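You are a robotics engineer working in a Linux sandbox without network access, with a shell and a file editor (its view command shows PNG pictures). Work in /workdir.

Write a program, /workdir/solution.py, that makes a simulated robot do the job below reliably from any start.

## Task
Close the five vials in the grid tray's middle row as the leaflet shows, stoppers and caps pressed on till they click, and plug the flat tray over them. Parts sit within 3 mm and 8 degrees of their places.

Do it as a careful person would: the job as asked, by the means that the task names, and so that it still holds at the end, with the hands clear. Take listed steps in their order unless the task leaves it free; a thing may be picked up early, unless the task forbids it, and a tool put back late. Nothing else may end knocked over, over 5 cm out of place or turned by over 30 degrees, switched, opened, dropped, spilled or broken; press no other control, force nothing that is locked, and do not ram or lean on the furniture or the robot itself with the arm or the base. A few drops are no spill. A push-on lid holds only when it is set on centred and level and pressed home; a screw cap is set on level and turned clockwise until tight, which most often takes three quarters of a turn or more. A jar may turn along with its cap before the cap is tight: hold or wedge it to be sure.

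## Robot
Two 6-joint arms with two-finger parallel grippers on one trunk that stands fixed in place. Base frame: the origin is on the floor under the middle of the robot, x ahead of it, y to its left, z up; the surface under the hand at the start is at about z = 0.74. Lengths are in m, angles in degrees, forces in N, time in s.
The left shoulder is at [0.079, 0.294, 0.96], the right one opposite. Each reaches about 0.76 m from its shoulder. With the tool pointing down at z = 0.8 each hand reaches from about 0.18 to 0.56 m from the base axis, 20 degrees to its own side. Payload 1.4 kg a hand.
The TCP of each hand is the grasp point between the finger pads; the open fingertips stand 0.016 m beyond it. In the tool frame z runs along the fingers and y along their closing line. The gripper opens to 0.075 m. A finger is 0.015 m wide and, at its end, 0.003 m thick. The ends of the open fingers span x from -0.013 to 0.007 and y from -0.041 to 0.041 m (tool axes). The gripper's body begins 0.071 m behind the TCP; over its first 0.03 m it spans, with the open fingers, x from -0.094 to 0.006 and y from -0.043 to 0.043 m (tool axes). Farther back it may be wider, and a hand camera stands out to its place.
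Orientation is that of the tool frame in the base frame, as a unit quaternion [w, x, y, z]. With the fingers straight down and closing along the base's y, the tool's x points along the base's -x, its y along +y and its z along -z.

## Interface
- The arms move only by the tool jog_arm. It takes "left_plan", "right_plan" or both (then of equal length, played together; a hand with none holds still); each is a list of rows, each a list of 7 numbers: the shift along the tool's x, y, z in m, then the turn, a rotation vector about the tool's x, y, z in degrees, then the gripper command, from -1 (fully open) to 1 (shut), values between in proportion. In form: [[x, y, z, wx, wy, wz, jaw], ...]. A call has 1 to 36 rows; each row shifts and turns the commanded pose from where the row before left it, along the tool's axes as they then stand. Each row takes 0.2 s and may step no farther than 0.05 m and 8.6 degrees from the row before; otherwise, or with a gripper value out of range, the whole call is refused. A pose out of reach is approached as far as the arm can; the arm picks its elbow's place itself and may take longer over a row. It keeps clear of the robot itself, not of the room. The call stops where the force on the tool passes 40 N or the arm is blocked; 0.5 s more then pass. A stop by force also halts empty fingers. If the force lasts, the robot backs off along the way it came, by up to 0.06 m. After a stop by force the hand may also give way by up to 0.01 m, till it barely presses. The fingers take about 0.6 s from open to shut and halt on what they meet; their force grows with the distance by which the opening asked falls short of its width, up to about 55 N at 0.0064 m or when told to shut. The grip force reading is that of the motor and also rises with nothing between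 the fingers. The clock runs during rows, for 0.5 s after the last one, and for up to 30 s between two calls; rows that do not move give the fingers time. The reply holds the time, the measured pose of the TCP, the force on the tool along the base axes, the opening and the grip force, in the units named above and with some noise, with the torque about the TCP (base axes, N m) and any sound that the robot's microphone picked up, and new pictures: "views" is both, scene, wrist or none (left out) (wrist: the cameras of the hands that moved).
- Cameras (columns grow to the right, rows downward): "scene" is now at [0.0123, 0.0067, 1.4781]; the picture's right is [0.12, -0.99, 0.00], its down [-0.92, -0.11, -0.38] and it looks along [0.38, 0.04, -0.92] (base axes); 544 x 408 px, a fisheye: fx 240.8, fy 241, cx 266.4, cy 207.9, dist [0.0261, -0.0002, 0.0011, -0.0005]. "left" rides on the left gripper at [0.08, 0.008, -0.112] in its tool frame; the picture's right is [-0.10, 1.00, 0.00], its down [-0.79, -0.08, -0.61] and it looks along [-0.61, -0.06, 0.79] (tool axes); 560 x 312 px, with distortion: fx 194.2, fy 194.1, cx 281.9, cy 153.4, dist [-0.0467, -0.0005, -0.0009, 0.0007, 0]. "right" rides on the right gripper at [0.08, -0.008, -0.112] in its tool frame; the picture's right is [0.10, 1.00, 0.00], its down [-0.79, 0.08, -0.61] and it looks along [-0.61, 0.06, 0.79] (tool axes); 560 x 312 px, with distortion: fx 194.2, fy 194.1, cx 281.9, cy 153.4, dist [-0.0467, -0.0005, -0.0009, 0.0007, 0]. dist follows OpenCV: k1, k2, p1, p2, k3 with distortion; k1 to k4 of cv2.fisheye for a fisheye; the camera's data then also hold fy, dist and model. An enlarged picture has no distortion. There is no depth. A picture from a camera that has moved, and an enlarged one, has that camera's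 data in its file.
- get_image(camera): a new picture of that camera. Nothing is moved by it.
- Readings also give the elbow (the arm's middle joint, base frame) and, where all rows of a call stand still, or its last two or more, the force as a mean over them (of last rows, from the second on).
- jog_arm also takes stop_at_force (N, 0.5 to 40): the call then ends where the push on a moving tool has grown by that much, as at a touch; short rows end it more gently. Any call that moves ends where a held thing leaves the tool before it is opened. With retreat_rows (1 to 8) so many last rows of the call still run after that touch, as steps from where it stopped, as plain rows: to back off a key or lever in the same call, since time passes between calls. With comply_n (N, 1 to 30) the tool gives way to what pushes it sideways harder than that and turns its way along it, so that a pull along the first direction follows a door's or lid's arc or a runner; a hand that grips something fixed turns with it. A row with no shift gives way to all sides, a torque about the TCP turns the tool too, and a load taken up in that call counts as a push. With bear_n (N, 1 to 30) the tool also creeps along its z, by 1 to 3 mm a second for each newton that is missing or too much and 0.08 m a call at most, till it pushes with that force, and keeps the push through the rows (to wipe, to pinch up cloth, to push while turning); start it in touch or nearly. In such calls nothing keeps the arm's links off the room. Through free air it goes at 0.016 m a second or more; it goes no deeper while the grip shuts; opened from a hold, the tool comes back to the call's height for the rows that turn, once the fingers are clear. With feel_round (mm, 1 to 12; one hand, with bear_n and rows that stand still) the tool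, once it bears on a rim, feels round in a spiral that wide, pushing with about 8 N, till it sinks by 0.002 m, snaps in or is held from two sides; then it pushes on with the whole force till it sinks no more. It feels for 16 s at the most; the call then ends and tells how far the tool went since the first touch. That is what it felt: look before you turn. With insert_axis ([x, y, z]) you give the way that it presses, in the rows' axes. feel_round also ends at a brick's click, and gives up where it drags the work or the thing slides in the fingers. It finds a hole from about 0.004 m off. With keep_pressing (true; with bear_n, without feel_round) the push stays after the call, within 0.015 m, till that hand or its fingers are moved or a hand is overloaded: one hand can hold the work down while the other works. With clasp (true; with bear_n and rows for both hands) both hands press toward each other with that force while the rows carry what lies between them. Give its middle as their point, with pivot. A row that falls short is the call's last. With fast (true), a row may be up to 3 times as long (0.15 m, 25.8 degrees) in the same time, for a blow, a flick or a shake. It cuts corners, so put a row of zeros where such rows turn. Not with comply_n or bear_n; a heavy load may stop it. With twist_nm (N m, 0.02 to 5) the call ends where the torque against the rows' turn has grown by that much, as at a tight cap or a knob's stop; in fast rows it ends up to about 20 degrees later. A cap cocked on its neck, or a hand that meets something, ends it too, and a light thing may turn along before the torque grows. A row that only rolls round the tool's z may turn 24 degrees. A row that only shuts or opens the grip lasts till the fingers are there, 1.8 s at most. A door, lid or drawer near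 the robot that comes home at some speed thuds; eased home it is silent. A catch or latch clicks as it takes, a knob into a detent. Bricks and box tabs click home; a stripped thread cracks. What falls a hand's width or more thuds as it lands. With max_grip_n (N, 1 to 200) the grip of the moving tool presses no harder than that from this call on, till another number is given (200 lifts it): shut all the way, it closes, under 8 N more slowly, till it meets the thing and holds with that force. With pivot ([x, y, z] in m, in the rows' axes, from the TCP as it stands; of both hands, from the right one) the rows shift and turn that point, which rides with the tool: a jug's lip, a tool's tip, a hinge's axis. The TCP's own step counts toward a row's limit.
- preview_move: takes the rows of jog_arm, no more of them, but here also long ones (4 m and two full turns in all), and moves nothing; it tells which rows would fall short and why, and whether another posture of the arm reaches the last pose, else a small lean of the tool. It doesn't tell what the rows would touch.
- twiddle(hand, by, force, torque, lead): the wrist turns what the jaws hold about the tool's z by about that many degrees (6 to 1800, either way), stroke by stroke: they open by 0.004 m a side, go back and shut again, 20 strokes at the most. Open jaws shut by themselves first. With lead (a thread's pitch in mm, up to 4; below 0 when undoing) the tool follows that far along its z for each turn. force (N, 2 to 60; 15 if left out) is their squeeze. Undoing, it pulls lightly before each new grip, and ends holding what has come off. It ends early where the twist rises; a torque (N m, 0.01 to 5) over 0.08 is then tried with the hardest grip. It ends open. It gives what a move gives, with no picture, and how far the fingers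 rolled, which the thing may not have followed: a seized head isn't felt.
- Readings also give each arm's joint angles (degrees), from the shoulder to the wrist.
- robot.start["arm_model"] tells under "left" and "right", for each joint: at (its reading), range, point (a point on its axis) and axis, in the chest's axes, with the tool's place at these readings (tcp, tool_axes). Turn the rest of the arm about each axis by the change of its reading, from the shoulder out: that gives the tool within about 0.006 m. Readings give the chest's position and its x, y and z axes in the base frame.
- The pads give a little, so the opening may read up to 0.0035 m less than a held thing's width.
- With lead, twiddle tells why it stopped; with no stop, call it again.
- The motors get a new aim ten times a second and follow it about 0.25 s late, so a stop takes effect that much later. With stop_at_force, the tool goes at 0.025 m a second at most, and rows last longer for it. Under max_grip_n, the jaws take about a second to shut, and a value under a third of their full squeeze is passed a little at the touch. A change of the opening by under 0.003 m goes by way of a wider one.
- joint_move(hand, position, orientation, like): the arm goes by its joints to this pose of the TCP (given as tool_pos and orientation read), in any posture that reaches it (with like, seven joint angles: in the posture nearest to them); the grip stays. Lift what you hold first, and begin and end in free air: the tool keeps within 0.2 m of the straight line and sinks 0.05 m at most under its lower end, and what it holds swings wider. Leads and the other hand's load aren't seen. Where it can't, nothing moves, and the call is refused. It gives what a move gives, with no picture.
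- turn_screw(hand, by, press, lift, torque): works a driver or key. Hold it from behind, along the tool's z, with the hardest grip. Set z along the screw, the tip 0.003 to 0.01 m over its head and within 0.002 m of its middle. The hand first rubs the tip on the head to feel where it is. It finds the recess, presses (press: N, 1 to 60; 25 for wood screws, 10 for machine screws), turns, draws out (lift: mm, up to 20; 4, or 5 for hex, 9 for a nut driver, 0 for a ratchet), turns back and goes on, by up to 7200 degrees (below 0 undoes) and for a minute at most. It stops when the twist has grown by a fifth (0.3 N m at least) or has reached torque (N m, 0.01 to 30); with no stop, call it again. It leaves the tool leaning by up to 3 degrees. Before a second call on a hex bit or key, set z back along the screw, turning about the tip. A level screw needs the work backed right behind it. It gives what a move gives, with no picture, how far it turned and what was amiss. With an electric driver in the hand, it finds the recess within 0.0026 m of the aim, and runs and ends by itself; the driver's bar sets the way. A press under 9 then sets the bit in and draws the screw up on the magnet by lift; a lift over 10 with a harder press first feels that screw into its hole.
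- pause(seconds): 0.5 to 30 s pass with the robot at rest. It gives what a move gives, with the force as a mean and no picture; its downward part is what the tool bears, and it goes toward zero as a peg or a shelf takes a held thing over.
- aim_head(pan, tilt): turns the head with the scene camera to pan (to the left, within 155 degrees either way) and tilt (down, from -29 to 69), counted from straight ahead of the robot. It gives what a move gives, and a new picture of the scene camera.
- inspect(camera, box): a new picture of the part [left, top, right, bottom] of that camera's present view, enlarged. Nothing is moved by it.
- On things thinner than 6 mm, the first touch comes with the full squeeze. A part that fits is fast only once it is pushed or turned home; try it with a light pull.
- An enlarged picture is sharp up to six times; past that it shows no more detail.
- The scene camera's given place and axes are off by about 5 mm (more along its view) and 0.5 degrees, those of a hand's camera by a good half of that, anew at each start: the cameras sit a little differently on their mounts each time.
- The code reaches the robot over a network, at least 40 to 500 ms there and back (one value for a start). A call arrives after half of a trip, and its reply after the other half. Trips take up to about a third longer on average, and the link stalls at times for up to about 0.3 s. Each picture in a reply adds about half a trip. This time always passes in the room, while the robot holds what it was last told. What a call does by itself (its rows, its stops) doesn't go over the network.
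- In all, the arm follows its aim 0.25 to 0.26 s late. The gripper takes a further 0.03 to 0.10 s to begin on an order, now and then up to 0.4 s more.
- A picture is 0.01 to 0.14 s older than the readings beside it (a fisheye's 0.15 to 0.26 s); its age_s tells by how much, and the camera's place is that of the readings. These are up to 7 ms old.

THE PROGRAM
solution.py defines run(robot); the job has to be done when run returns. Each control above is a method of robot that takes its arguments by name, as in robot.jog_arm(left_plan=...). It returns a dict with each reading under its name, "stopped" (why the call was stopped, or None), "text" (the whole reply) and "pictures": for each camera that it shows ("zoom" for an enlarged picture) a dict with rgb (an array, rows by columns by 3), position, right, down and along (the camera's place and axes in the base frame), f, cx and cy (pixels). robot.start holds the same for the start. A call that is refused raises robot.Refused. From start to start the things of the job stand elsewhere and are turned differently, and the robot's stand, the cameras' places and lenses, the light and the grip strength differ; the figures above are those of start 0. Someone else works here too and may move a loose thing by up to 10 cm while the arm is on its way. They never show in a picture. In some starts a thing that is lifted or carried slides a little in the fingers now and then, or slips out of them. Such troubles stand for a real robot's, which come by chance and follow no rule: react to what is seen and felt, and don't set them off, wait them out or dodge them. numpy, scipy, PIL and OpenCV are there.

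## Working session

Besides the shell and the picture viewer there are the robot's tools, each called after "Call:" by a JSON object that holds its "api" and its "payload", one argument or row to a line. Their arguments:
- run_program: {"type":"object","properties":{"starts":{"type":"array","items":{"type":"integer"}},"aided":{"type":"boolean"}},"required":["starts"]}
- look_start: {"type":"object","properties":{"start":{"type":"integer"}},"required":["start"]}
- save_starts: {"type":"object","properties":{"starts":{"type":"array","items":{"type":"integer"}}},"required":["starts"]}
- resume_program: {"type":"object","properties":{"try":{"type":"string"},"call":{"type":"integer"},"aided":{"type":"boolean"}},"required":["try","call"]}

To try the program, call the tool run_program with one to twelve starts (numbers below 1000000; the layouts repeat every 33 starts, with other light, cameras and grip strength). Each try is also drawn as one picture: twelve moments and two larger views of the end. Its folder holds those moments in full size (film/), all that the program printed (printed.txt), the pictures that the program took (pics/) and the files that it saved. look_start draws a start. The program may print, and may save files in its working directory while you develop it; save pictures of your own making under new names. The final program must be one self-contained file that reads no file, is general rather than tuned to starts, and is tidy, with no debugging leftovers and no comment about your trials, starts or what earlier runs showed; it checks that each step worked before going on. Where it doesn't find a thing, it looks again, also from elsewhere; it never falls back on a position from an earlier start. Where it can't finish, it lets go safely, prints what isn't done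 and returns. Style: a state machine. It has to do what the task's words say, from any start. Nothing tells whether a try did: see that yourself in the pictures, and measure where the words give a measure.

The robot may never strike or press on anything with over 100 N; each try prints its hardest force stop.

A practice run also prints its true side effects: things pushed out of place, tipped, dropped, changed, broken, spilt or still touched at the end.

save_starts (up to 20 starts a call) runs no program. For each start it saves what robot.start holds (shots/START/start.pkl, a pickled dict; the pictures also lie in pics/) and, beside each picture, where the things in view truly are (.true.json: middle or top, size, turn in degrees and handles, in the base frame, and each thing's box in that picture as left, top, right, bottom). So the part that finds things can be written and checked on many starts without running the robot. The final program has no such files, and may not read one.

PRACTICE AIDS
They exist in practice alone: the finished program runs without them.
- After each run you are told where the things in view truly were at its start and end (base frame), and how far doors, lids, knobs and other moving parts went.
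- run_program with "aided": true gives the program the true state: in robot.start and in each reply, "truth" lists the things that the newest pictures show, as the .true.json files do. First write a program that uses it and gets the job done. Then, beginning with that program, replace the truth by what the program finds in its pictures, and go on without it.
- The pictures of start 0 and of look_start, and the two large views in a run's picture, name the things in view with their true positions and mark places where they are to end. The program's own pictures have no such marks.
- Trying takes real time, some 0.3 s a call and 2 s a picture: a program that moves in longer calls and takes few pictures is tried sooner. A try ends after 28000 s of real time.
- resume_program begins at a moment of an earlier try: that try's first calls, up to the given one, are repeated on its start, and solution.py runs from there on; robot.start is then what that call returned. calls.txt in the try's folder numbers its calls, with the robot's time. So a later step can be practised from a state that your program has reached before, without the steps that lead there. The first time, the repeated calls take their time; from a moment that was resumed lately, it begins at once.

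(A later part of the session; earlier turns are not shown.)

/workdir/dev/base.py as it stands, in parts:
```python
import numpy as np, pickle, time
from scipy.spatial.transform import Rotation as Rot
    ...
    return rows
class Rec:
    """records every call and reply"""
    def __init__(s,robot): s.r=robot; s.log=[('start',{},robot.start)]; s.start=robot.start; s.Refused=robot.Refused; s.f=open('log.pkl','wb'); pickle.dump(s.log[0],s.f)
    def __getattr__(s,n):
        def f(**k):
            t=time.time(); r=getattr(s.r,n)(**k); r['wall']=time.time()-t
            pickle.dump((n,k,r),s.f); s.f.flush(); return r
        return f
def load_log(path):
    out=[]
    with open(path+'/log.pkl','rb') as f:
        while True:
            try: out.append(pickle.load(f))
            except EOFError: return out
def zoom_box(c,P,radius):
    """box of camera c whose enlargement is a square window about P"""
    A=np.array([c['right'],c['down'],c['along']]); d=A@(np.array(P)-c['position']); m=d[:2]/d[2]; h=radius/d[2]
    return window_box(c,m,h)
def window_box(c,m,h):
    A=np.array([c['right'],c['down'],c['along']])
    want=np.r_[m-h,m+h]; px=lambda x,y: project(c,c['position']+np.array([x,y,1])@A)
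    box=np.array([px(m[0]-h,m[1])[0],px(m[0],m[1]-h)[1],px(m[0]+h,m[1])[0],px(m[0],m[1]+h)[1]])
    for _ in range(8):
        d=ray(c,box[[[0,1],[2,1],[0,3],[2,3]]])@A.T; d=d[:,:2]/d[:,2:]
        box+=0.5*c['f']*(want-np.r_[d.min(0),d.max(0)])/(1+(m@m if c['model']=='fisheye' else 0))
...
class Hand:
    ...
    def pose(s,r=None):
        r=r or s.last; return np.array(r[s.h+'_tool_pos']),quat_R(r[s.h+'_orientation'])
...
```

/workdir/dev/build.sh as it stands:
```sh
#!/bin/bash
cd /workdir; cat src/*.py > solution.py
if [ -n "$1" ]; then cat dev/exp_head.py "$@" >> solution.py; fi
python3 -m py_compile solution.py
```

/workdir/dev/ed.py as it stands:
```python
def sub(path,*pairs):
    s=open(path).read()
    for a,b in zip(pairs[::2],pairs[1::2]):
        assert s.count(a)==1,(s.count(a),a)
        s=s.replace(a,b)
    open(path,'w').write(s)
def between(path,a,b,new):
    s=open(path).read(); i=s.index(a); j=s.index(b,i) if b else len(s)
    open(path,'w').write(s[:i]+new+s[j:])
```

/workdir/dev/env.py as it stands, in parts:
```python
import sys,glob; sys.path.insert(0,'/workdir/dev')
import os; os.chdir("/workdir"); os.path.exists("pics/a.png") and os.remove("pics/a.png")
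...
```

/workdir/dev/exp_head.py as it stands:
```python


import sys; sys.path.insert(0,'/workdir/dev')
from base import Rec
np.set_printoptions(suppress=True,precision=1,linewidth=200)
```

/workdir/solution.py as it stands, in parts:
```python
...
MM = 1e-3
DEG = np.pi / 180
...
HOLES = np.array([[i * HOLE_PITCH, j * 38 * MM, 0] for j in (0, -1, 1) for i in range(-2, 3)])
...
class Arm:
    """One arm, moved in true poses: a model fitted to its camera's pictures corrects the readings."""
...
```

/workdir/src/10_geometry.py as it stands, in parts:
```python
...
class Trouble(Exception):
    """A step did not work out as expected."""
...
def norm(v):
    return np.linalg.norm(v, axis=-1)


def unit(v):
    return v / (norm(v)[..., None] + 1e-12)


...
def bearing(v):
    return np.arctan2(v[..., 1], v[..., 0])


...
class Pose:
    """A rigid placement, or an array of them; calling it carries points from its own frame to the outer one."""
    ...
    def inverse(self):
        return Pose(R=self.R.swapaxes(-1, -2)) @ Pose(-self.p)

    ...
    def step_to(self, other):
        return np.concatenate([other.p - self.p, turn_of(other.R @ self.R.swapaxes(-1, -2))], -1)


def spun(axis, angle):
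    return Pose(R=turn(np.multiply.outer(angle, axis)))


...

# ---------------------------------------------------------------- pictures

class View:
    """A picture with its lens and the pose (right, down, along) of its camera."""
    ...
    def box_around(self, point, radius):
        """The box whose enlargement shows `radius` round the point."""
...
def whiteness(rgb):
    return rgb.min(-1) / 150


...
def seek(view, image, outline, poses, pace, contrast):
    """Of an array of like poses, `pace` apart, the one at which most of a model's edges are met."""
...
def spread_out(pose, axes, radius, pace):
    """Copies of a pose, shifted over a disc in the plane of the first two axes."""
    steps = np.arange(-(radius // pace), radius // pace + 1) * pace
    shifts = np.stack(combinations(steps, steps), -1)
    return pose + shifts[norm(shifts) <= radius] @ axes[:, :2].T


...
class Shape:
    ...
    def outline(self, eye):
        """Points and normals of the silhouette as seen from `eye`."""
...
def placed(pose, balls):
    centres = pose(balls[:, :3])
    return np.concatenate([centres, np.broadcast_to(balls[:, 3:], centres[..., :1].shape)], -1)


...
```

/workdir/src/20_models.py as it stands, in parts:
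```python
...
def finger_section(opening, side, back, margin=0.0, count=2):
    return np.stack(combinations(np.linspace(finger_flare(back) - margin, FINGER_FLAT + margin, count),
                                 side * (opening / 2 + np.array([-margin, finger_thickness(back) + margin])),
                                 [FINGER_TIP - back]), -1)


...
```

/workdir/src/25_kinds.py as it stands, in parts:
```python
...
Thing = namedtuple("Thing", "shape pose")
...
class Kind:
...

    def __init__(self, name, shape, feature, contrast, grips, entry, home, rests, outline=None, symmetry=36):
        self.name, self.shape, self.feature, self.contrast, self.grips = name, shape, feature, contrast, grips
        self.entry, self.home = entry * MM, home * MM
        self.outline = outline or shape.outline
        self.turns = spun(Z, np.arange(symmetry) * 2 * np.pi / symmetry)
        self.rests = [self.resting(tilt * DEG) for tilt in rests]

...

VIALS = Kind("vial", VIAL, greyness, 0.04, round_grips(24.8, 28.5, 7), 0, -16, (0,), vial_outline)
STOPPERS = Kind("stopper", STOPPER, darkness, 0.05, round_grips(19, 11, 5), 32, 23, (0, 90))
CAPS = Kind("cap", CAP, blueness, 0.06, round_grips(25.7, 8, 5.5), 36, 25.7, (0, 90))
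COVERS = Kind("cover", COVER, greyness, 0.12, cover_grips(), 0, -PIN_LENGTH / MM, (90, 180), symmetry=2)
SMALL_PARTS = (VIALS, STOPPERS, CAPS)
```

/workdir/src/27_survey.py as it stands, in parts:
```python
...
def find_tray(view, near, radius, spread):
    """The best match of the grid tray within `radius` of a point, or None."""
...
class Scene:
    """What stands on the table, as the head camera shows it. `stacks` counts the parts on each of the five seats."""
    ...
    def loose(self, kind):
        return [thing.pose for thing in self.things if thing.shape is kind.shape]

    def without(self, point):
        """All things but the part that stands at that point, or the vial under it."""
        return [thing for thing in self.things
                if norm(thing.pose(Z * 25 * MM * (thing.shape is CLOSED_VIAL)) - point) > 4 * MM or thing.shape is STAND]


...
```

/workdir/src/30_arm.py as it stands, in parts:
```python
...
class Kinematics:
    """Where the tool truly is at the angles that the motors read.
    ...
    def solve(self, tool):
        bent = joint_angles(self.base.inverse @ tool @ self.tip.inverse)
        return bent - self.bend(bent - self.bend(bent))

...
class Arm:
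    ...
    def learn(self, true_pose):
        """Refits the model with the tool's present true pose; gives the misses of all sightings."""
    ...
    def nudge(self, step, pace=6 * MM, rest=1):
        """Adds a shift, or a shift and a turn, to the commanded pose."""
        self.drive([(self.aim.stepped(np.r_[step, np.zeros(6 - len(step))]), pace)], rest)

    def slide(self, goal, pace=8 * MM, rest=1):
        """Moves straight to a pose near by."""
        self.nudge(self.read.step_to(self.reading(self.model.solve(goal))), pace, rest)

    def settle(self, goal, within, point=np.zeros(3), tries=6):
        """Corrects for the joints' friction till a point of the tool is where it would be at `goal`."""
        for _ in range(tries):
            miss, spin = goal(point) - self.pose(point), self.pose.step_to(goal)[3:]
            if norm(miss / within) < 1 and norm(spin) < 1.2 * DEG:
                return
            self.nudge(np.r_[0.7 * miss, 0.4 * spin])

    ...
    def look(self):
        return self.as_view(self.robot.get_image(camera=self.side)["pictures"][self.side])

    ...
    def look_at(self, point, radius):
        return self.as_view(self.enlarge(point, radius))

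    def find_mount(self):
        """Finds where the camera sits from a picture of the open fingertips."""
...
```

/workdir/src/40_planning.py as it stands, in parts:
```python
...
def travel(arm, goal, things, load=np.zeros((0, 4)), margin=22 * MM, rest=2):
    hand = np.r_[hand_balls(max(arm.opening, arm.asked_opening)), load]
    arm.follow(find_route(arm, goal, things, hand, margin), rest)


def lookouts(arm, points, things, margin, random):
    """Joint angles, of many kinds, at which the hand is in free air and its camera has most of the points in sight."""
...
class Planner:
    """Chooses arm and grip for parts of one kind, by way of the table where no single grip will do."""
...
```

```bash
cd /workdir && cat > src/50_handling.py <<'E'


# ---------------------------------------------------------------- close work under a hand's camera

CLOSE_REACHES = np.array([2, 1, 0.5, 0.3]) * MM


def sight_tray(arm, guess):
    """The grid tray's pose as the arm finds it from where it is."""
    view, spread = arm.look(), [0.03, 0.03, 0.02, 0.03, 0.03, 0.1]
    match = match_edges(view, whiteness(view.rgb), tray_outline, guess, spread, (5 * MM, 2.5 * MM, 0, 0), 0.08)
    if match.share < 0.45:
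        match = find_tray(view, guess.p, 0.15, spread)
    if match is None:
        raise Trouble("the hand's camera does not find the grid tray")
    return match.pose


def sight_part(arm, kind, guess, radius, spread, axes=np.eye(3)):
    """The match of a part that lies within `radius` of a guess."""
    view = arm.look_at(guess(kind.shape.centre), 0.8 * kind.shape.size + radius + 2 * MM)
    image = kind.feature(view.rgb)
    start = seek(view, image, kind.outline, spread_out(guess, view.pose.R, radius, 0.7 * MM), 0.7 * MM, kind.contrast)
    return match_edges(view, image, kind.outline, guess, spread, CLOSE_REACHES, kind.contrast, axes, start, kind.shape.centre)


def sight_resting(arm, kind, guess, radius):
    match = sight_part(arm, kind, guess, radius, [0.02, 0.02, 0.012, 0.01, 0.01, 1e-4])
    if match.share < 0.5:
        raise Trouble(f"the {kind.name} is not where it was seen")
    return match.pose


def sight_held(arm, kind, held):
    """The part's pose in the tool's frame; its distance from the camera is taken to be as it was."""
    guess = arm.pose @ held
    along = unit(guess(kind.shape.centre) - arm.pose(arm.mount.p))
    across = unit(np.cross(along, arm.pose.R[:, 0]))
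    axes = np.c_[np.cross(across, along), across, along]
    match = sight_part(arm, kind, guess, 4 * MM, [0.01, 0.002, 0.0005, 0.005, 0.1, 0.005], axes)
    return arm.pose.inverse @ match.pose if match.share > 0.55 else held


def lower(arm, point, target, floor, push):
    """Lowers a point of the tool over `target` till there is a click, a push of that size, or it is at `floor`."""
    free = np.inf
    for step in range(40):
        arm.nudge(0.5 * (target - arm.pose(point)) * [1, 1, 0] - 2 * MM * Z, rest=0)
        if step < 2:
            free = arm.force[2]
        if arm.snapped or arm.force[2] - free > push or arm.pose(point)[2] < floor:
            break
    return arm.force[2] - free
E
cat > src/60_job.py <<'E'


# ---------------------------------------------------------------- the job, as a state machine

State = Enum("State", "SURVEY CHOOSE CALIBRATE PICK CARRY FIT PRESS CHECK SET_DOWN RECOVER FINISH DONE")


class Job:
    """Each state is the method of its name, which returns the next state. A Trouble leads to RECOVER."""
    PATIENCE = 8
    # Where to try again, in mm, along the camera's line of sight and across it.
    TRIAL_OFFSETS = ((0, 0), (0, 0), (-1.2, 0), (1.2, 0), (-2.4, 0), (2.4, 0), (0, 1.2), (0, -1.2))

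    def __init__(self, robot):
        self.robot, self.random = robot, np.random.default_rng(1)
        self.arms = [Arm(robot, side) for side in ("left", "right")]
        self.stacks, self.covered = np.zeros(5, int), False
        self.scene, self.plan, self.held, self.tray = None, NO_PLAN, None, None
        self.troubles = 0

    def run(self):
        state = State.SURVEY
        while state is not State.DONE:
            try:
                state = getattr(self, state.name.lower())()
            except (Trouble, self.robot.Refused) as trouble:
                print(f"{state.name.lower()}: {trouble}")
                self.troubles += 1
                state = State.RECOVER if self.troubles <= self.PATIENCE else State.FINISH

    @property
    def kind(self):
        return (*SMALL_PARTS, COVERS)[self.stacks.min()]

    @property
    def arm(self):
        return self.plan.arm

    @property
    def things(self):
        return self.scene.things if self.scene else [Thing(TRUNK, Pose())]

    @property
    def seat(self):
        """The pose in which the part is home, on the tray as the hand's camera last saw it."""
        return self.tray @ self.scene.tray.inverse @ self.plan.target

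    def tool_over_seat(self, height):
        """The tool's pose that has the held part's foot at that height over the tray."""
        return self.seat @ self.held.inverse + Z * (height - self.kind.home)

    def park(self):
        for arm in self.arms:
            if norm(arm.pose.p - arm.park.p) > 0.04:
                travel(arm, arm.park, self.things)

    def bring(self, tool):
        load = placed(self.held, self.kind.shape.balls)
        travel(self.arm, tool, self.scene.without(self.plan.part.p), load)
        self.check_grip()

    def check_grip(self):
        if not -5 * MM < self.arm.opening - self.plan.grip.widths < 3 * MM:
            self.held = None
            raise Trouble(f"the {self.kind.name} is not in the grip")

    def release(self):
        self.arm.grip(self.arm.opening + 10 * MM)
        self.held = None
        self.arm.nudge(self.kind.way_out(self.arm.pose))

    def survey(self):
        self.park()
        whole = View(self.robot.aim_head(pan=0, tilt=66)["pictures"]["scene"])
        boxes = [whole.box_around(WORKSPACE_MIDDLE + [x, y, 0], 0.21) for x in (-0.19, 0.12) for y in (0.36, 0.01, -0.34)]
        tiles = [View(self.robot.inspect(camera="scene", box=box)["pictures"]["zoom"]) for box in boxes]
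        self.scene = Scene([whole] + tiles, self.stacks)
        return State.CHOOSE

    def choose(self):
        kind, tray = self.kind, self.scene.tray
        if kind is COVERS:
            return State.FINISH
        if not self.scene.loose(kind):
            raise Trouble(f"no {kind.name} is to be seen")
        seats = {seat: tray @ Pose(HOLES[seat] + Z * kind.home) for seat in np.flatnonzero(self.stacks == self.stacks.min())}
        self.plan = Planner(self.scene, kind, self.random, 0.5 * self.troubles).choose(self.arms, self.scene.loose(kind), seats)
        if not np.isfinite(self.plan.cost):
            raise Trouble(f"no {kind.name} can be reached")
        return State.PICK if self.arm.calibrated else State.CALIBRATE

    def calibrate(self):
        """Looks at the grid tray from postures that differ widely, and fits the arm's model to what is seen."""
        arm, tray = self.arm, self.scene.tray
        arm.asked_opening = FULLY_OPEN
        visited, mounted = [], False
        while len(arm.sightings) < 7 and len(visited) < 12:
            margin = 55 * MM if len(arm.sightings) < 3 else 35 * MM
            options = lookouts(arm, tray(HOLES), self.things, margin, self.random)
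            novelty = norm(options[:, None] - visited).min(1) if visited else -norm(options - options.mean(0))
            visited.append(options[novelty.argmax()])
            travel(arm, arm.model.tool(visited[-1]), self.things, margin=margin, rest=5)
            mounted = mounted or arm.find_mount()
            view = arm.look()
            match = find_tray(view, tray.p, 0.05, [0.05] * 3 + [0.1] * 3)
            if mounted and match:
                misses = arm.learn(tray @ match.pose.inverse @ view.tool)
        arm.calibrated = len(arm.sightings) >= 5 and misses.max() < 4 * MM
        if not arm.calibrated:
            arm.sightings, arm.model = [], Kinematics(arm.base)
            raise Trouble(f"the {arm.side} hand's views of the grid tray do not agree")
        return State.SURVEY

    def pick(self):
        arm, kind, part, grip = self.arm, self.kind, self.plan.part, self.plan.grip.poses
        way_out, pads = kind.way_out(part @ grip), Z * 10 * MM
        arm.asked_opening = self.plan.grip.widths + FINGER_PLAY
        travel(arm, part @ grip + way_out, self.things, rest=4)
        part = sight_resting(arm, kind, part, 14 * MM)
        arm.settle(part @ grip + 0.8 * way_out, np.array([1.5, 1.5, 4]) * MM, pads, 4)
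        arm.slide(part @ grip + 0.15 * way_out, rest=2)
        part = sight_resting(arm, kind, part, 4 * MM)
        arm.settle(part @ grip, 0.9 * MM, pads, 10)
        arm.grip(0, kind.squeeze)
        self.check_grip()
        held = arm.pose.inverse @ part
        self.held = sight_held(arm, kind, held + Y * -held(kind.shape.centre)[1])
        arm.nudge(Z * 20 * MM, rest=0)
        return State.SET_DOWN if self.plan.seat is None else State.CARRY

    def carry(self):
        self.tray = self.scene.tray
        self.bring(self.tool_over_seat(55 * MM))
        self.tray = sight_tray(self.arm, self.tray)
        if norm(self.seat.p - self.plan.target.p) > 15 * MM:
            raise Trouble("the grid tray has been moved")
        return State.FIT

    def fit(self):
        arm, kind = self.arm, self.kind
        arm.snapped = False
        for offset in self.TRIAL_OFFSETS:
            arm.slide(self.tool_over_seat(kind.entry + 8 * MM), rest=3)
            self.check_grip()
            self.tray = sight_tray(arm, self.tray)
            self.held = sight_held(arm, kind, self.held)
            shift = spun(Z, bearing(self.seat.p - arm.pose(arm.mount.p)))(np.r_[offset, 0] * MM)
            arm.settle(self.tool_over_seat(kind.entry + 6 * MM) + shift, np.array([0.8, 0.8, 2.5]) * MM, self.held.p)
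            push = lower(arm, self.held.p, self.seat.p + shift, self.seat.p[2] - 10 * MM, kind.push)
            self.tray = sight_tray(arm, self.tray)
            self.held = sight_held(arm, kind, self.held)
            short = (arm.pose @ self.held).p[2] - self.seat.p[2]
            arm.nudge(Z * max(push, 0) * 0.8 * MM, rest=0)
            if arm.snapped or short < kind.leeway:
                self.release()
                return State.CHECK if arm.snapped or kind is VIALS else State.PRESS
        raise Trouble(f"the {kind.name} does not go home")

    def press(self):
        arm, kind = self.arm, self.kind
        arm.grip(4 * MM)
        tips = finger_section(0, 0, 0)
        tip, top = tips[arm.pose(tips)[:, 2].argmin()], self.seat(Z * kind.shape.height)
        for push in (14, 22, 28):
            above = arm.pose + (top + 10 * MM * Z - arm.pose(tip))
            arm.slide(above)
            arm.settle(above, np.array([1, 1, 3]) * MM, tip)
            lower(arm, tip, top, top[2] - 15 * MM, push)
            if arm.snapped:
                break
        arm.nudge(40 * MM * Z)
        if not arm.snapped:
            raise Trouble(f"the {kind.name} does not click")
        return State.CHECK

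    def check(self):
        sight_part(self.arm, self.kind, self.seat, 4 * MM, [0.01, 0.01, 0.01, 0.1, 0.1, 1e-4])
        self.stacks[self.plan.seat] += 1
        self.troubles = 0
        return State.SURVEY

    def set_down(self):
        return self.put_on_table(self.plan.target)

    def put_on_table(self, place):
        arm, tool = self.arm, place @ self.held.inverse
        self.bring(tool + 20 * MM * Z)
        arm.settle(tool + 12 * MM * Z, 3 * MM)
        push = lower(arm, np.zeros(3), tool.p, tool.p[2] - 12 * MM, 4)
        arm.nudge(Z * max(push, 0) * 0.6 * MM, rest=0)
        self.release()
        return State.SURVEY

    def recover(self):
        if self.held is not None:
            return self.put_on_table(self.plan.part)
        return State.SURVEY

    def finish(self):
        self.park()
        print(self.stacks)
        return State.DONE


def run(robot):
    Job(robot).run()
E
python3 - <<'E'
import sys; sys.path.insert(0,'/workdir/dev')
from ed import *
sub('/workdir/src/25_kinds.py','''grips, entry, home, rests, outline=None, symmetry=36):''','''grips, entry, home, leeway, push, rests, outline=None, symmetry=36, squeeze=30):''',
'''        self.entry, self.home = entry * MM, home * MM
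''','''        self.entry, self.home, self.leeway, self.push, self.squeeze = entry * MM, home * MM, leeway * MM, push, squeeze
''','0, -16, (0,)','0, -16, 4, 5, (0,)','32, 23, (0','32, 23, 5, 7, (0','36, 25.7, (0','36, 25.7, -99, 14, (0','/ MM, (90','/ MM, 3, 8, (90')
E
cat > dev/trace.py <<'E'
import time as _t
_J=[None]; _R=[None]
def _truth(name,near):
    r=_R[0].last_truth or []
    c=[t for t in r if t['name'].endswith(name)]
    return min(c,key=lambda t:norm(np.array(t['centre'])-near),default=None)
_me=match_edges
def match_edges(view,image,outline,guess,*a,**k):
    m=_me(view,image,outline,guess,*a,**k)
    if view.tool is not None and sys._getframe(1).f_code.co_name!='find_tray':
        d=guess.step_to(m.pose); print(f'    #{_R[0].n} see',sys._getframe(2).f_code.co_name,sys._getframe(1).f_code.co_name,d[:3]*1e3,d[3:]/DEG,'tilt %.1f'%(m.pose.tilt/DEG),round(m.share,2),m.count)
        _R[0].note('match',dict(n=_R[0].n,cam=(view.pose.p,view.pose.R),tool=(view.tool.p,view.tool.R),guess=(guess.p,guess.R),pose=(m.pose.p,m.pose.R),share=m.share,who=sys._getframe(2).f_code.co_name,fn=sys._getframe(1).f_code.co_name,kind=_J[0].kind.name,pts=m.pose(outline(m.pose.inverse(view.pose.p))[0]),clear=np.packbits(view.clear),opening=_J[0].arm.opening))
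    return m
def _wrap(name):
    f=getattr(Job,name)
    def g(self,*a,**k):
        print(f'#{_R[0].n} t={max(x.reply["t"] for x in self.arms):.0f} {name.upper()} {self.kind.name} {self.stacks}',flush=True)
        r=f(self,*a,**k)
        if name=='choose' and self.plan.arm:
            p=self.plan; print('   plan',p.arm.side,'seat',p.seat,'cost %.1f'%p.cost,'part',p.part.p*1e3,'tilt %.0f'%(p.part.tilt/DEG),'slant %.0f'%(180-p.grip.poses.tilt/DEG),p.grip.poses.p*1e3,(p.arm.model.solve(p.part@p.grip.poses)/DEG).round(),(p.arm.model.solve(p.target@p.grip.poses)/DEG).round())
        if name=='survey': print('   seen',[len(self.scene.loose(k)) for k in (*SMALL_PARTS,COVERS)],'tray',self.scene.tray.p*1e3,'%.1f'%(bearing(self.scene.tray.R[:,0])/DEG))
        if name=='calibrate': print('   errors',self.arm.model.errors[:11]/DEG,self.arm.model.errors[17:20]*1e3,'mount',(self.arm.mount.p-self.arm.given_mount.p)*1e3)
        return r
    setattr(Job,name,g)
for _s in State:
    if _s is not State.DONE: _wrap(_s.name.lower())
_learn=Arm.learn
def _l(self,p):
    before=norm(self.pose.p-p.p); m=_learn(self,p); print('   learn %.1f'%(before*1e3),m*1e3); return m
Arm.learn=_l
_lower=lower
def lower(arm,point,target,*a,**k):
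    n=arm.nudge; out=[]
    def nn(*a,**k):
        n(*a,**k); d=(arm.pose(point)-target)*1e3; out.append('(%.1f %.1f %.1f|%.0f%s)'%(*d,arm.force[2],' '+arm.reply['heard'] if 'heard' in arm.reply else ''))
    arm.nudge=nn
    try: return _lower(arm,point,target,*a,**k)
    finally: del arm.nudge; print('    lower',*out,'w %.1f'%(arm.opening*1e3))
def run(robot):
    _R[0]=robot=Rec(robot); _J[0]=Job(robot); _J[0].run(); print('\n'*40+'END',_J[0].stacks,_J[0].covered)
E
python3 - <<'E'
import sys; sys.path.insert(0,'/workdir/dev')
from ed import *
between('/workdir/dev/base.py','class Rec:','def load_log','''class Rec:
    """records every call and reply"""
    def __init__(s,robot):
        s.r=robot; s.start=robot.start; s.Refused=robot.Refused; s.f=open('log.pkl','wb'); s.g=open('notes.pkl','wb'); pickle.dump(('start',{},robot.start),s.f); s.n=0; s.last_truth=None
    def note(s,what,d): pickle.dump((what,d),s.g); s.g.flush()
    def __getattr__(s,n):
        def f(**k):
            t=time.time(); s.n+=1; r=getattr(s.r,n)(**k); r['wall']=time.time()-t
            if r.get('truth'): s.last_truth=r['truth']
            if r.get('heard') and r['heard']!='snap' or r.get('stopped'): print(f'    #{s.n} !!',r.get('heard'),r.get('stopped'))
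            q=dict(r); q['pictures']={c:{**p,'rgb':cv2.imencode('.jpg',np.ascontiguousarray(p['rgb']),[cv2.IMWRITE_JPEG_QUALITY,98,cv2.IMWRITE_JPEG_SAMPLING_FACTOR,cv2.IMWRITE_JPEG_SAMPLING_FACTOR_444])[1]} for c,p in r.get('pictures',{}).items()}
            pickle.dump((n,k,q),s.f); s.f.flush(); return r
        return f
class Pic(dict):
    def __getitem__(s,k):
        v=dict.__getitem__(s,k)
        return cv2.imdecode(v,1) if k=='rgb' and v.ndim<3 else v
def load_notes(path):
    out=[]
    with open(path+'/notes.pkl','rb') as f:
        while True:
            try: out.append(pickle.load(f))
            except EOFError: return out
''')
sub('/workdir/dev/base.py','import numpy as np, pickle, time','import numpy as np, pickle, time, cv2','''    with open(path+'/log.pkl','rb') as f:
        while True:
            try: out.append(pickle.load(f))
''','''    with open(path+'/log.pkl','rb') as f:
        while True:
            try: out.append(pickle.load(f)); r=out[-1][2]; r['pictures']={c:Pic(p) for c,p in r.get('pictures',{}).items()}
''')
E
dev/build.sh dev/trace.py; df -h /workdir | tail -1; du -sh runs
```

```text
/dev/vda        252G  1.9G   80G   3% /
526M	runs
```

Call:
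{"api": "run_program", "payload": {
  "starts": [4,2],
  "aided": true
}}

```text
start 4: the program ran to its end; ended at 1177 s after 950 calls; force stops 0; side effects: none; picture: runs/016_start4/film.png
truly, at the start (base frame, m): long white grid tray middle [0.531, 0.056, 0.754], turned 94.0 degrees; powder vial middle [0.418, 0.342, 0.764], turned -56.0 degrees; powder vial middle [0.297, 0.387, 0.764], turned -107.0 degrees; powder vial middle [0.379, 0.258, 0.764], turned -41.0 degrees; powder vial middle [0.561, 0.39, 0.764], turned 99.0 degrees; powder vial middle [0.321, 0.254, 0.764], turned 176.0 degrees; flat white cover tray middle [0.52, -0.264, 0.774], turned -2.0 degrees; long grey stopper middle [0.464, 0.247, 0.746], turned -80.0 degrees; blue vial cap middle [0.392, -0.022, 0.747], turned 38.0 degrees; long grey stopper middle [0.421, 0.124, 0.746], turned 166.0 degrees; blue vial cap middle [0.329, 0.128, 0.747], turned 20.0 degrees; long grey stopper middle [0.426, 0.26, 0.746], turned -5.0 degrees; blue vial cap middle [0.311, -0.014, 0.747], turned -36.0 degrees; long grey stopper middle [0.428, -0.069, 0.746], turned 173.0 degrees; blue vial cap middle [0.343, 0.061, 0.747], turned -57.0 degrees; long grey stopper middle [0.535, 0.332, 0.746], turned 172.0 degrees
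truly, at the end (base frame, m): long white grid tray middle [0.532, 0.055, 0.754], turned 94.0 degrees; powder vial middle [0.529, 0.1, 0.776], turned -24.0 degrees; powder vial middle [0.533, 0.055, 0.776], turned -93.0 degrees; powder vial middle [0.539, -0.032, 0.776], turned -170.0 degrees; flat white cover tray middle [0.52, -0.264, 0.774], turned -2.0 degrees; blue vial cap middle [0.533, 0.055, 0.8], turned 51.0 degrees; blue vial cap middle [0.539, -0.032, 0.8], turned 34.0 degrees; blue vial cap middle [0.529, 0.1, 0.8], turned -2.0 degrees; long grey stopper middle [0.539, -0.032, 0.798], turned -92.0 degrees; blue vial cap middle [0.526, 0.144, 0.8], turned -23.0 degrees; blue vial cap middle [0.536, 0.011, 0.8], turned 106.0 degrees; agar dish middle [0.375, -0.445, 0.746], turned 90.0 degrees; agar dish middle [0.375, -0.375, 0.746], turned 90.0 degrees; agar dish middle [0.45, -0.48, 0.746], turned 90.0 degrees; agar dish middle [0.45, -0.41, 0.746], turned 90.0 degrees; sampler base middle [0.513, -0.64, 0.756], turned -90.0 degrees
077 FIT cap [2 2 3 3 3]
    #865 see fit sight_tray [ 0.1 -0.4  0.3] [-0.  -0.1 -0. ] tilt 0.4 0.73 133
    #866 see sight_held sight_part [-0. -0. -0.] [-0.3 -0.   0. ] tilt 0.4 1.0 85
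    lower (0.3 -0.1 15.4|1) (0.2 -0.4 13.5|2) (-1.0 0.4 10.0|1) (-0.2 -0.1 10.1|-0) (0.8 -0.4 7.8|0) (1.1 -0.6 6.7|2) (0.0 -1.0 2.8|2) (-0.2 -0.4 0.7|2) (-0.5 -0.5 -0.3|1) (0.5 0.1 -0.5|3) (0.9 0.0 -1.2|4) (2.0 -1.9 -2.1|8) (2.1 -2.8 -2.9|8 snap) w 24.7
    #882 see fit sight_tray [-0.8  0.2 -1.7] [ 0.2  0.3 -0. ] tilt 0.2 0.69 123
    #883 see sight_held sight_part [-0.2  0.1 -0. ] [ 0.5  0.1 -0. ] tilt 1.4 0.72 61
#886 t=1097 CHECK cap [2 2 3 3 3]
    #887 see check sight_part [ 1.2 -3.2  2. ] [ 0.3 -0.1 -0. ] tilt 0.1 0.99 151
#887 t=1097 SURVEY cap [2 3 3 3 3]
   seen [0, 0, 1, 1] tray [534.   63.5 768. ] 93.4
#896 t=1108 CHOOSE cap [2 3 3 3 3]
   plan right seat 0 cost 0.4 part [331.1 138.6 740. ] tilt 0 slant 30 [-6.   0.  19.6] [57. 49.  1. 13. -3.  5.] [ 25.  57. -30.  41.  19. -36.]
#896 t=1108 PICK cap [2 3 3 3 3]
    #899 see sight_resting sight_part [-0.5  3.6  2. ] [ 0.2  0.1 -0. ] tilt 0.2 0.99 150
    #903 see sight_resting sight_part [0.1 0.1 0.2] [0.2 0.2 0. ] tilt 0.5 0.87 132
    #912 see sight_held sight_part [0.8 0.8 1.9] [-0.4  0.3  0. ] tilt 0.6 0.99 82
#913 t=1138 CARRY cap [2 3 3 3 3]
    #915 see carry sight_tray [-0.1 -0.6 -0.6] [ 0.2 -0.   0.2] tilt 0.2 0.75 215
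#915 t=1143 FIT cap [2 3 3 3 3]
    #917 see fit sight_tray [ 0.6  0.4 -0.1] [ 0.1 -0.1 -0.1] tilt 0.3 0.81 219
    #918 see sight_held sight_part [ 0.1  0.1 -0.1] [ 0.1 -0.  -0. ] tilt 0.8 0.92 76
    lower (0.4 0.5 15.1|2) (0.8 0.4 13.9|2) (1.1 -0.3 12.0|2) (0.1 -0.3 9.8|3) (0.6 0.3 9.1|3) (-0.5 -0.3 6.2|3) (-0.9 1.2 4.5|3) (-1.1 -0.5 2.4|2) (-1.2 0.0 1.3|2) (-0.2 0.8 0.4|3) (0.5 0.9 -0.1|5) (1.9 2.0 -0.2|8) (0.8 2.1 -1.7|10 snap) w 24.9
    #936 see fit sight_tray [-1.2  0.3 -1.3] [-0.2 -0.   0.1] tilt 0.2 0.82 207
    #937 see sight_held sight_part [ 0.   0.1 -0.1] [-0.4  0.2  0. ] tilt 1.1 0.88 73
#940 t=1164 CHECK cap [2 3 3 3 3]
    #941 see check sight_part [2.7 0.8 1.7] [-0.1  0.5 -0. ] tilt 0.3 0.99 151
#941 t=1164 SURVEY cover [3 3 3 3 3]
   seen [0, 0, 0, 1] tray [534.   63.5 768. ] 93.4
#950 t=1174 CHOOSE cover [3 3 3 3 3]
   plan right seat 0 cost 0.4 part [331.1 138.6 740. ] tilt 0 slant 30 [-6.   0.  19.6] [57. 49.  1. 13. -3.  5.] [ 25.  57. -30.  41.  19. -36.]
#950 t=1174 FINISH cover [3 3 3 3 3]
[3 3 3 3 3]








































END [3 3 3 3 3] False

start 2: the program ran to its end; ended at 1411 s after 982 calls; force stops 0; side effects: none; picture: runs/016_start2/film.png
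truly, at the start (base frame, m): long white grid tray middle [0.618, 0.019, 0.754], turned 90.0 degrees; powder vial middle [0.518, 0.204, 0.764], turned -33.0 degrees; powder vial middle [0.493, 0.085, 0.764], turned -110.0 degrees; powder vial middle [0.498, -0.019, 0.764], turned -65.0 degrees; powder vial middle [0.442, 0.208, 0.764], turned -113.0 degrees; powder vial middle [0.452, 0.132, 0.764], turned 18.0 degrees; flat white cover tray middle [0.64, -0.275, 0.779], turned 0.0 degrees; long grey stopper middle [0.435, 0.296, 0.746], turned -118.0 degrees; blue vial cap middle [0.518, 0.15, 0.747], turned -21.0 degrees; long grey stopper middle [0.367, 0.097, 0.746], turned -47.0 degrees; blue vial cap middle [0.668, -0.359, 0.747], turned -131.0 degrees; long grey stopper middle [0.395, 0.205, 0.746], turned -175.0 degrees; blue vial cap middle [0.492, -0.085, 0.747], turned 2.0 degrees; long grey stopper middle [0.571, 0.203, 0.746], turned -89.0 degrees; blue vial cap middle [0.464, -0.307, 0.747], turned -141.0 degrees; long grey stopper middle [0.432, 0.056, 0.746], turned 134.0 degrees
truly, at the end (base frame, m): long white grid tray middle [0.622, 0.019, 0.754], turned 90.0 degrees; powder vial middle [0.623, 0.018, 0.776], turned 11.0 degrees; powder vial middle [0.622, -0.069, 0.776], turned -135.0 degrees; powder vial middle [0.623, -0.025, 0.776], turned -83.0 degrees; powder vial middle [0.623, 0.062, 0.776], turned -171.0 degrees; powder vial middle [0.623, 0.106, 0.776], turned -41.0 degrees; flat white cover tray middle [0.64, -0.275, 0.779], turned 0.0 degrees; blue vial cap middle [0.623, 0.106, 0.8], turned -92.0 degrees; blue vial cap middle [0.623, 0.062, 0.8], turned -36.0 degrees; blue vial cap middle [0.623, -0.025, 0.8], turned -131.0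 degrees; blue vial cap middle [0.623, 0.018, 0.8], turned -123.0 degrees; agar dish middle [0.475, -0.545, 0.746], turned 90.0 degrees; agar dish middle [0.475, -0.475, 0.746], turned 90.0 degrees
ight_part [ 0.1  0.1 -0.1] [ 0.1 -0.1 -0. ] tilt 0.1 1.0 99
    lower (0.9 0.4 17.5|2) (0.8 0.5 15.3|2) (0.5 0.4 13.7|3) (1.4 1.0 10.7|1) (-0.6 0.5 6.2|1) (-0.3 -0.0 5.7|0) (-0.1 0.6 5.0|2) (0.9 0.3 4.2|4) (0.5 0.0 1.0|3) (2.0 1.2 0.2|4) (2.9 1.4 -0.3|4) (3.2 2.1 -0.5|5) (3.2 1.7 -1.0|6) (2.8 2.1 -1.3|6) (3.0 1.7 -1.6|7) (2.4 1.1 -2.2|8 snap) w 24.3
    #915 see fit sight_tray [-0.  -1.7 -1.7] [-0.1  0.1 -0. ] tilt 0.1 0.71 212
    #916 see sight_held sight_part [-0.4  0.1 -0.2] [-0.3  0.1  0. ] tilt 3.2 0.77 75
#919 t=1322 CHECK cap [3 2 2 3 3]
    #920 see check sight_part [1.9 3.2 2.9] [ 0.4 -0.1 -0. ] tilt 0.4 0.85 112
#920 t=1322 SURVEY cap [3 3 2 3 3]
   seen [0, 0, 1, 1] tray [617.9  17.7 768. ] 90.1
#929 t=1333 CHOOSE cap [3 3 2 3 3]
   plan left seat 2 cost 1.5 part [ 526.6 -174.5  740. ] tilt 0 slant 45 [-7.1  0.  18.4] [-46.  72. -40.   7.  -2.   7.] [-21.  64. -39.  25. -32.  43.]
#929 t=1333 PICK cap [3 3 2 3 3]
    #932 see sight_resting sight_part [-0.7 -1.7 -0.4] [-0.   0.2  0. ] tilt 0.2 0.99 149
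    #936 see sight_resting sight_part [-1.3 -1.3 -0.1] [-0.1  0.2 -0. ] tilt 0.4 0.87 131
    #943 see sight_held sight_part [ 0.7 -0.7  3.3] [ 0.1  0.1 -0. ] tilt 0.5 0.74 70
#944 t=1364 CARRY cap [3 3 2 3 3]
    #946 see carry sight_tray [ 3.1 -0.2  0.3] [-0.2  0.  -0.2] tilt 0.2 0.71 161
#946 t=1371 FIT cap [3 3 2 3 3]
    #948 see fit sight_tray [ 0.4  0.1 -0.1] [-0.1 -0.1  0.1] tilt 0.4 0.61 147
    #949 see sight_held sight_part [-0.2 -0.1 -0.2] [-0.8 -0.4  0. ] tilt 0.8 0.74 70
    lower (0.3 0.1 15.2|3) (-0.7 0.8 12.4|4) (-2.1 1.1 9.5|3) (0.1 -0.8 9.4|4) (1.0 -1.3 9.1|4) (3.8 -3.1 9.0|4) (4.3 -3.9 8.6|5) (5.3 -3.1 8.1|4) (4.5 -2.4 7.5|5) (3.5 -2.3 7.0|6) (3.3 -1.9 6.9|6) (2.4 -1.9 6.4|6) (2.2 -2.4 5.8|6) (2.1 -1.6 5.5|6) (2.0 -1.8 5.1|8) (2.3 -1.7 4.6|9) (-4.1 1.0 -3.2|6 snap) w 24.8
    #968 see fit sight_tray [-3.2  1.2 -2.3] [0.4 0.5 0.1] tilt 0.4 0.56 150
    #969 see sight_held sight_part [-0.2 -0.7  0.7] [-3.5 -1.  -0.1] tilt 9.0 0.39 35
#972 t=1396 CHECK cap [3 3 2 3 3]
    #973 see check sight_part [-6.2 -5.4  3.3] [ 1.8 -4.1  0. ] tilt 4.2 0.35 46
#973 t=1396 SURVEY cover [3 3 3 3 3]
   seen [0, 0, 0, 1] tray [617.9  17.8 768. ] 90.2
#982 t=1408 CHOOSE cover [3 3 3 3 3]
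   plan left seat 2 cost 1.5 part [ 526.6 -174.5  740. ] tilt 0 slant 45 [-7.1  0.  18.4] [-46.  72. -40.   7.  -2.   7.] [-21.  64. -39.  25. -32.  43.]
#982 t=1408 FINISH cover [3 3 3 3 3]
[3 3 3 3 3]








































END [3 3 3 3 3] False
```

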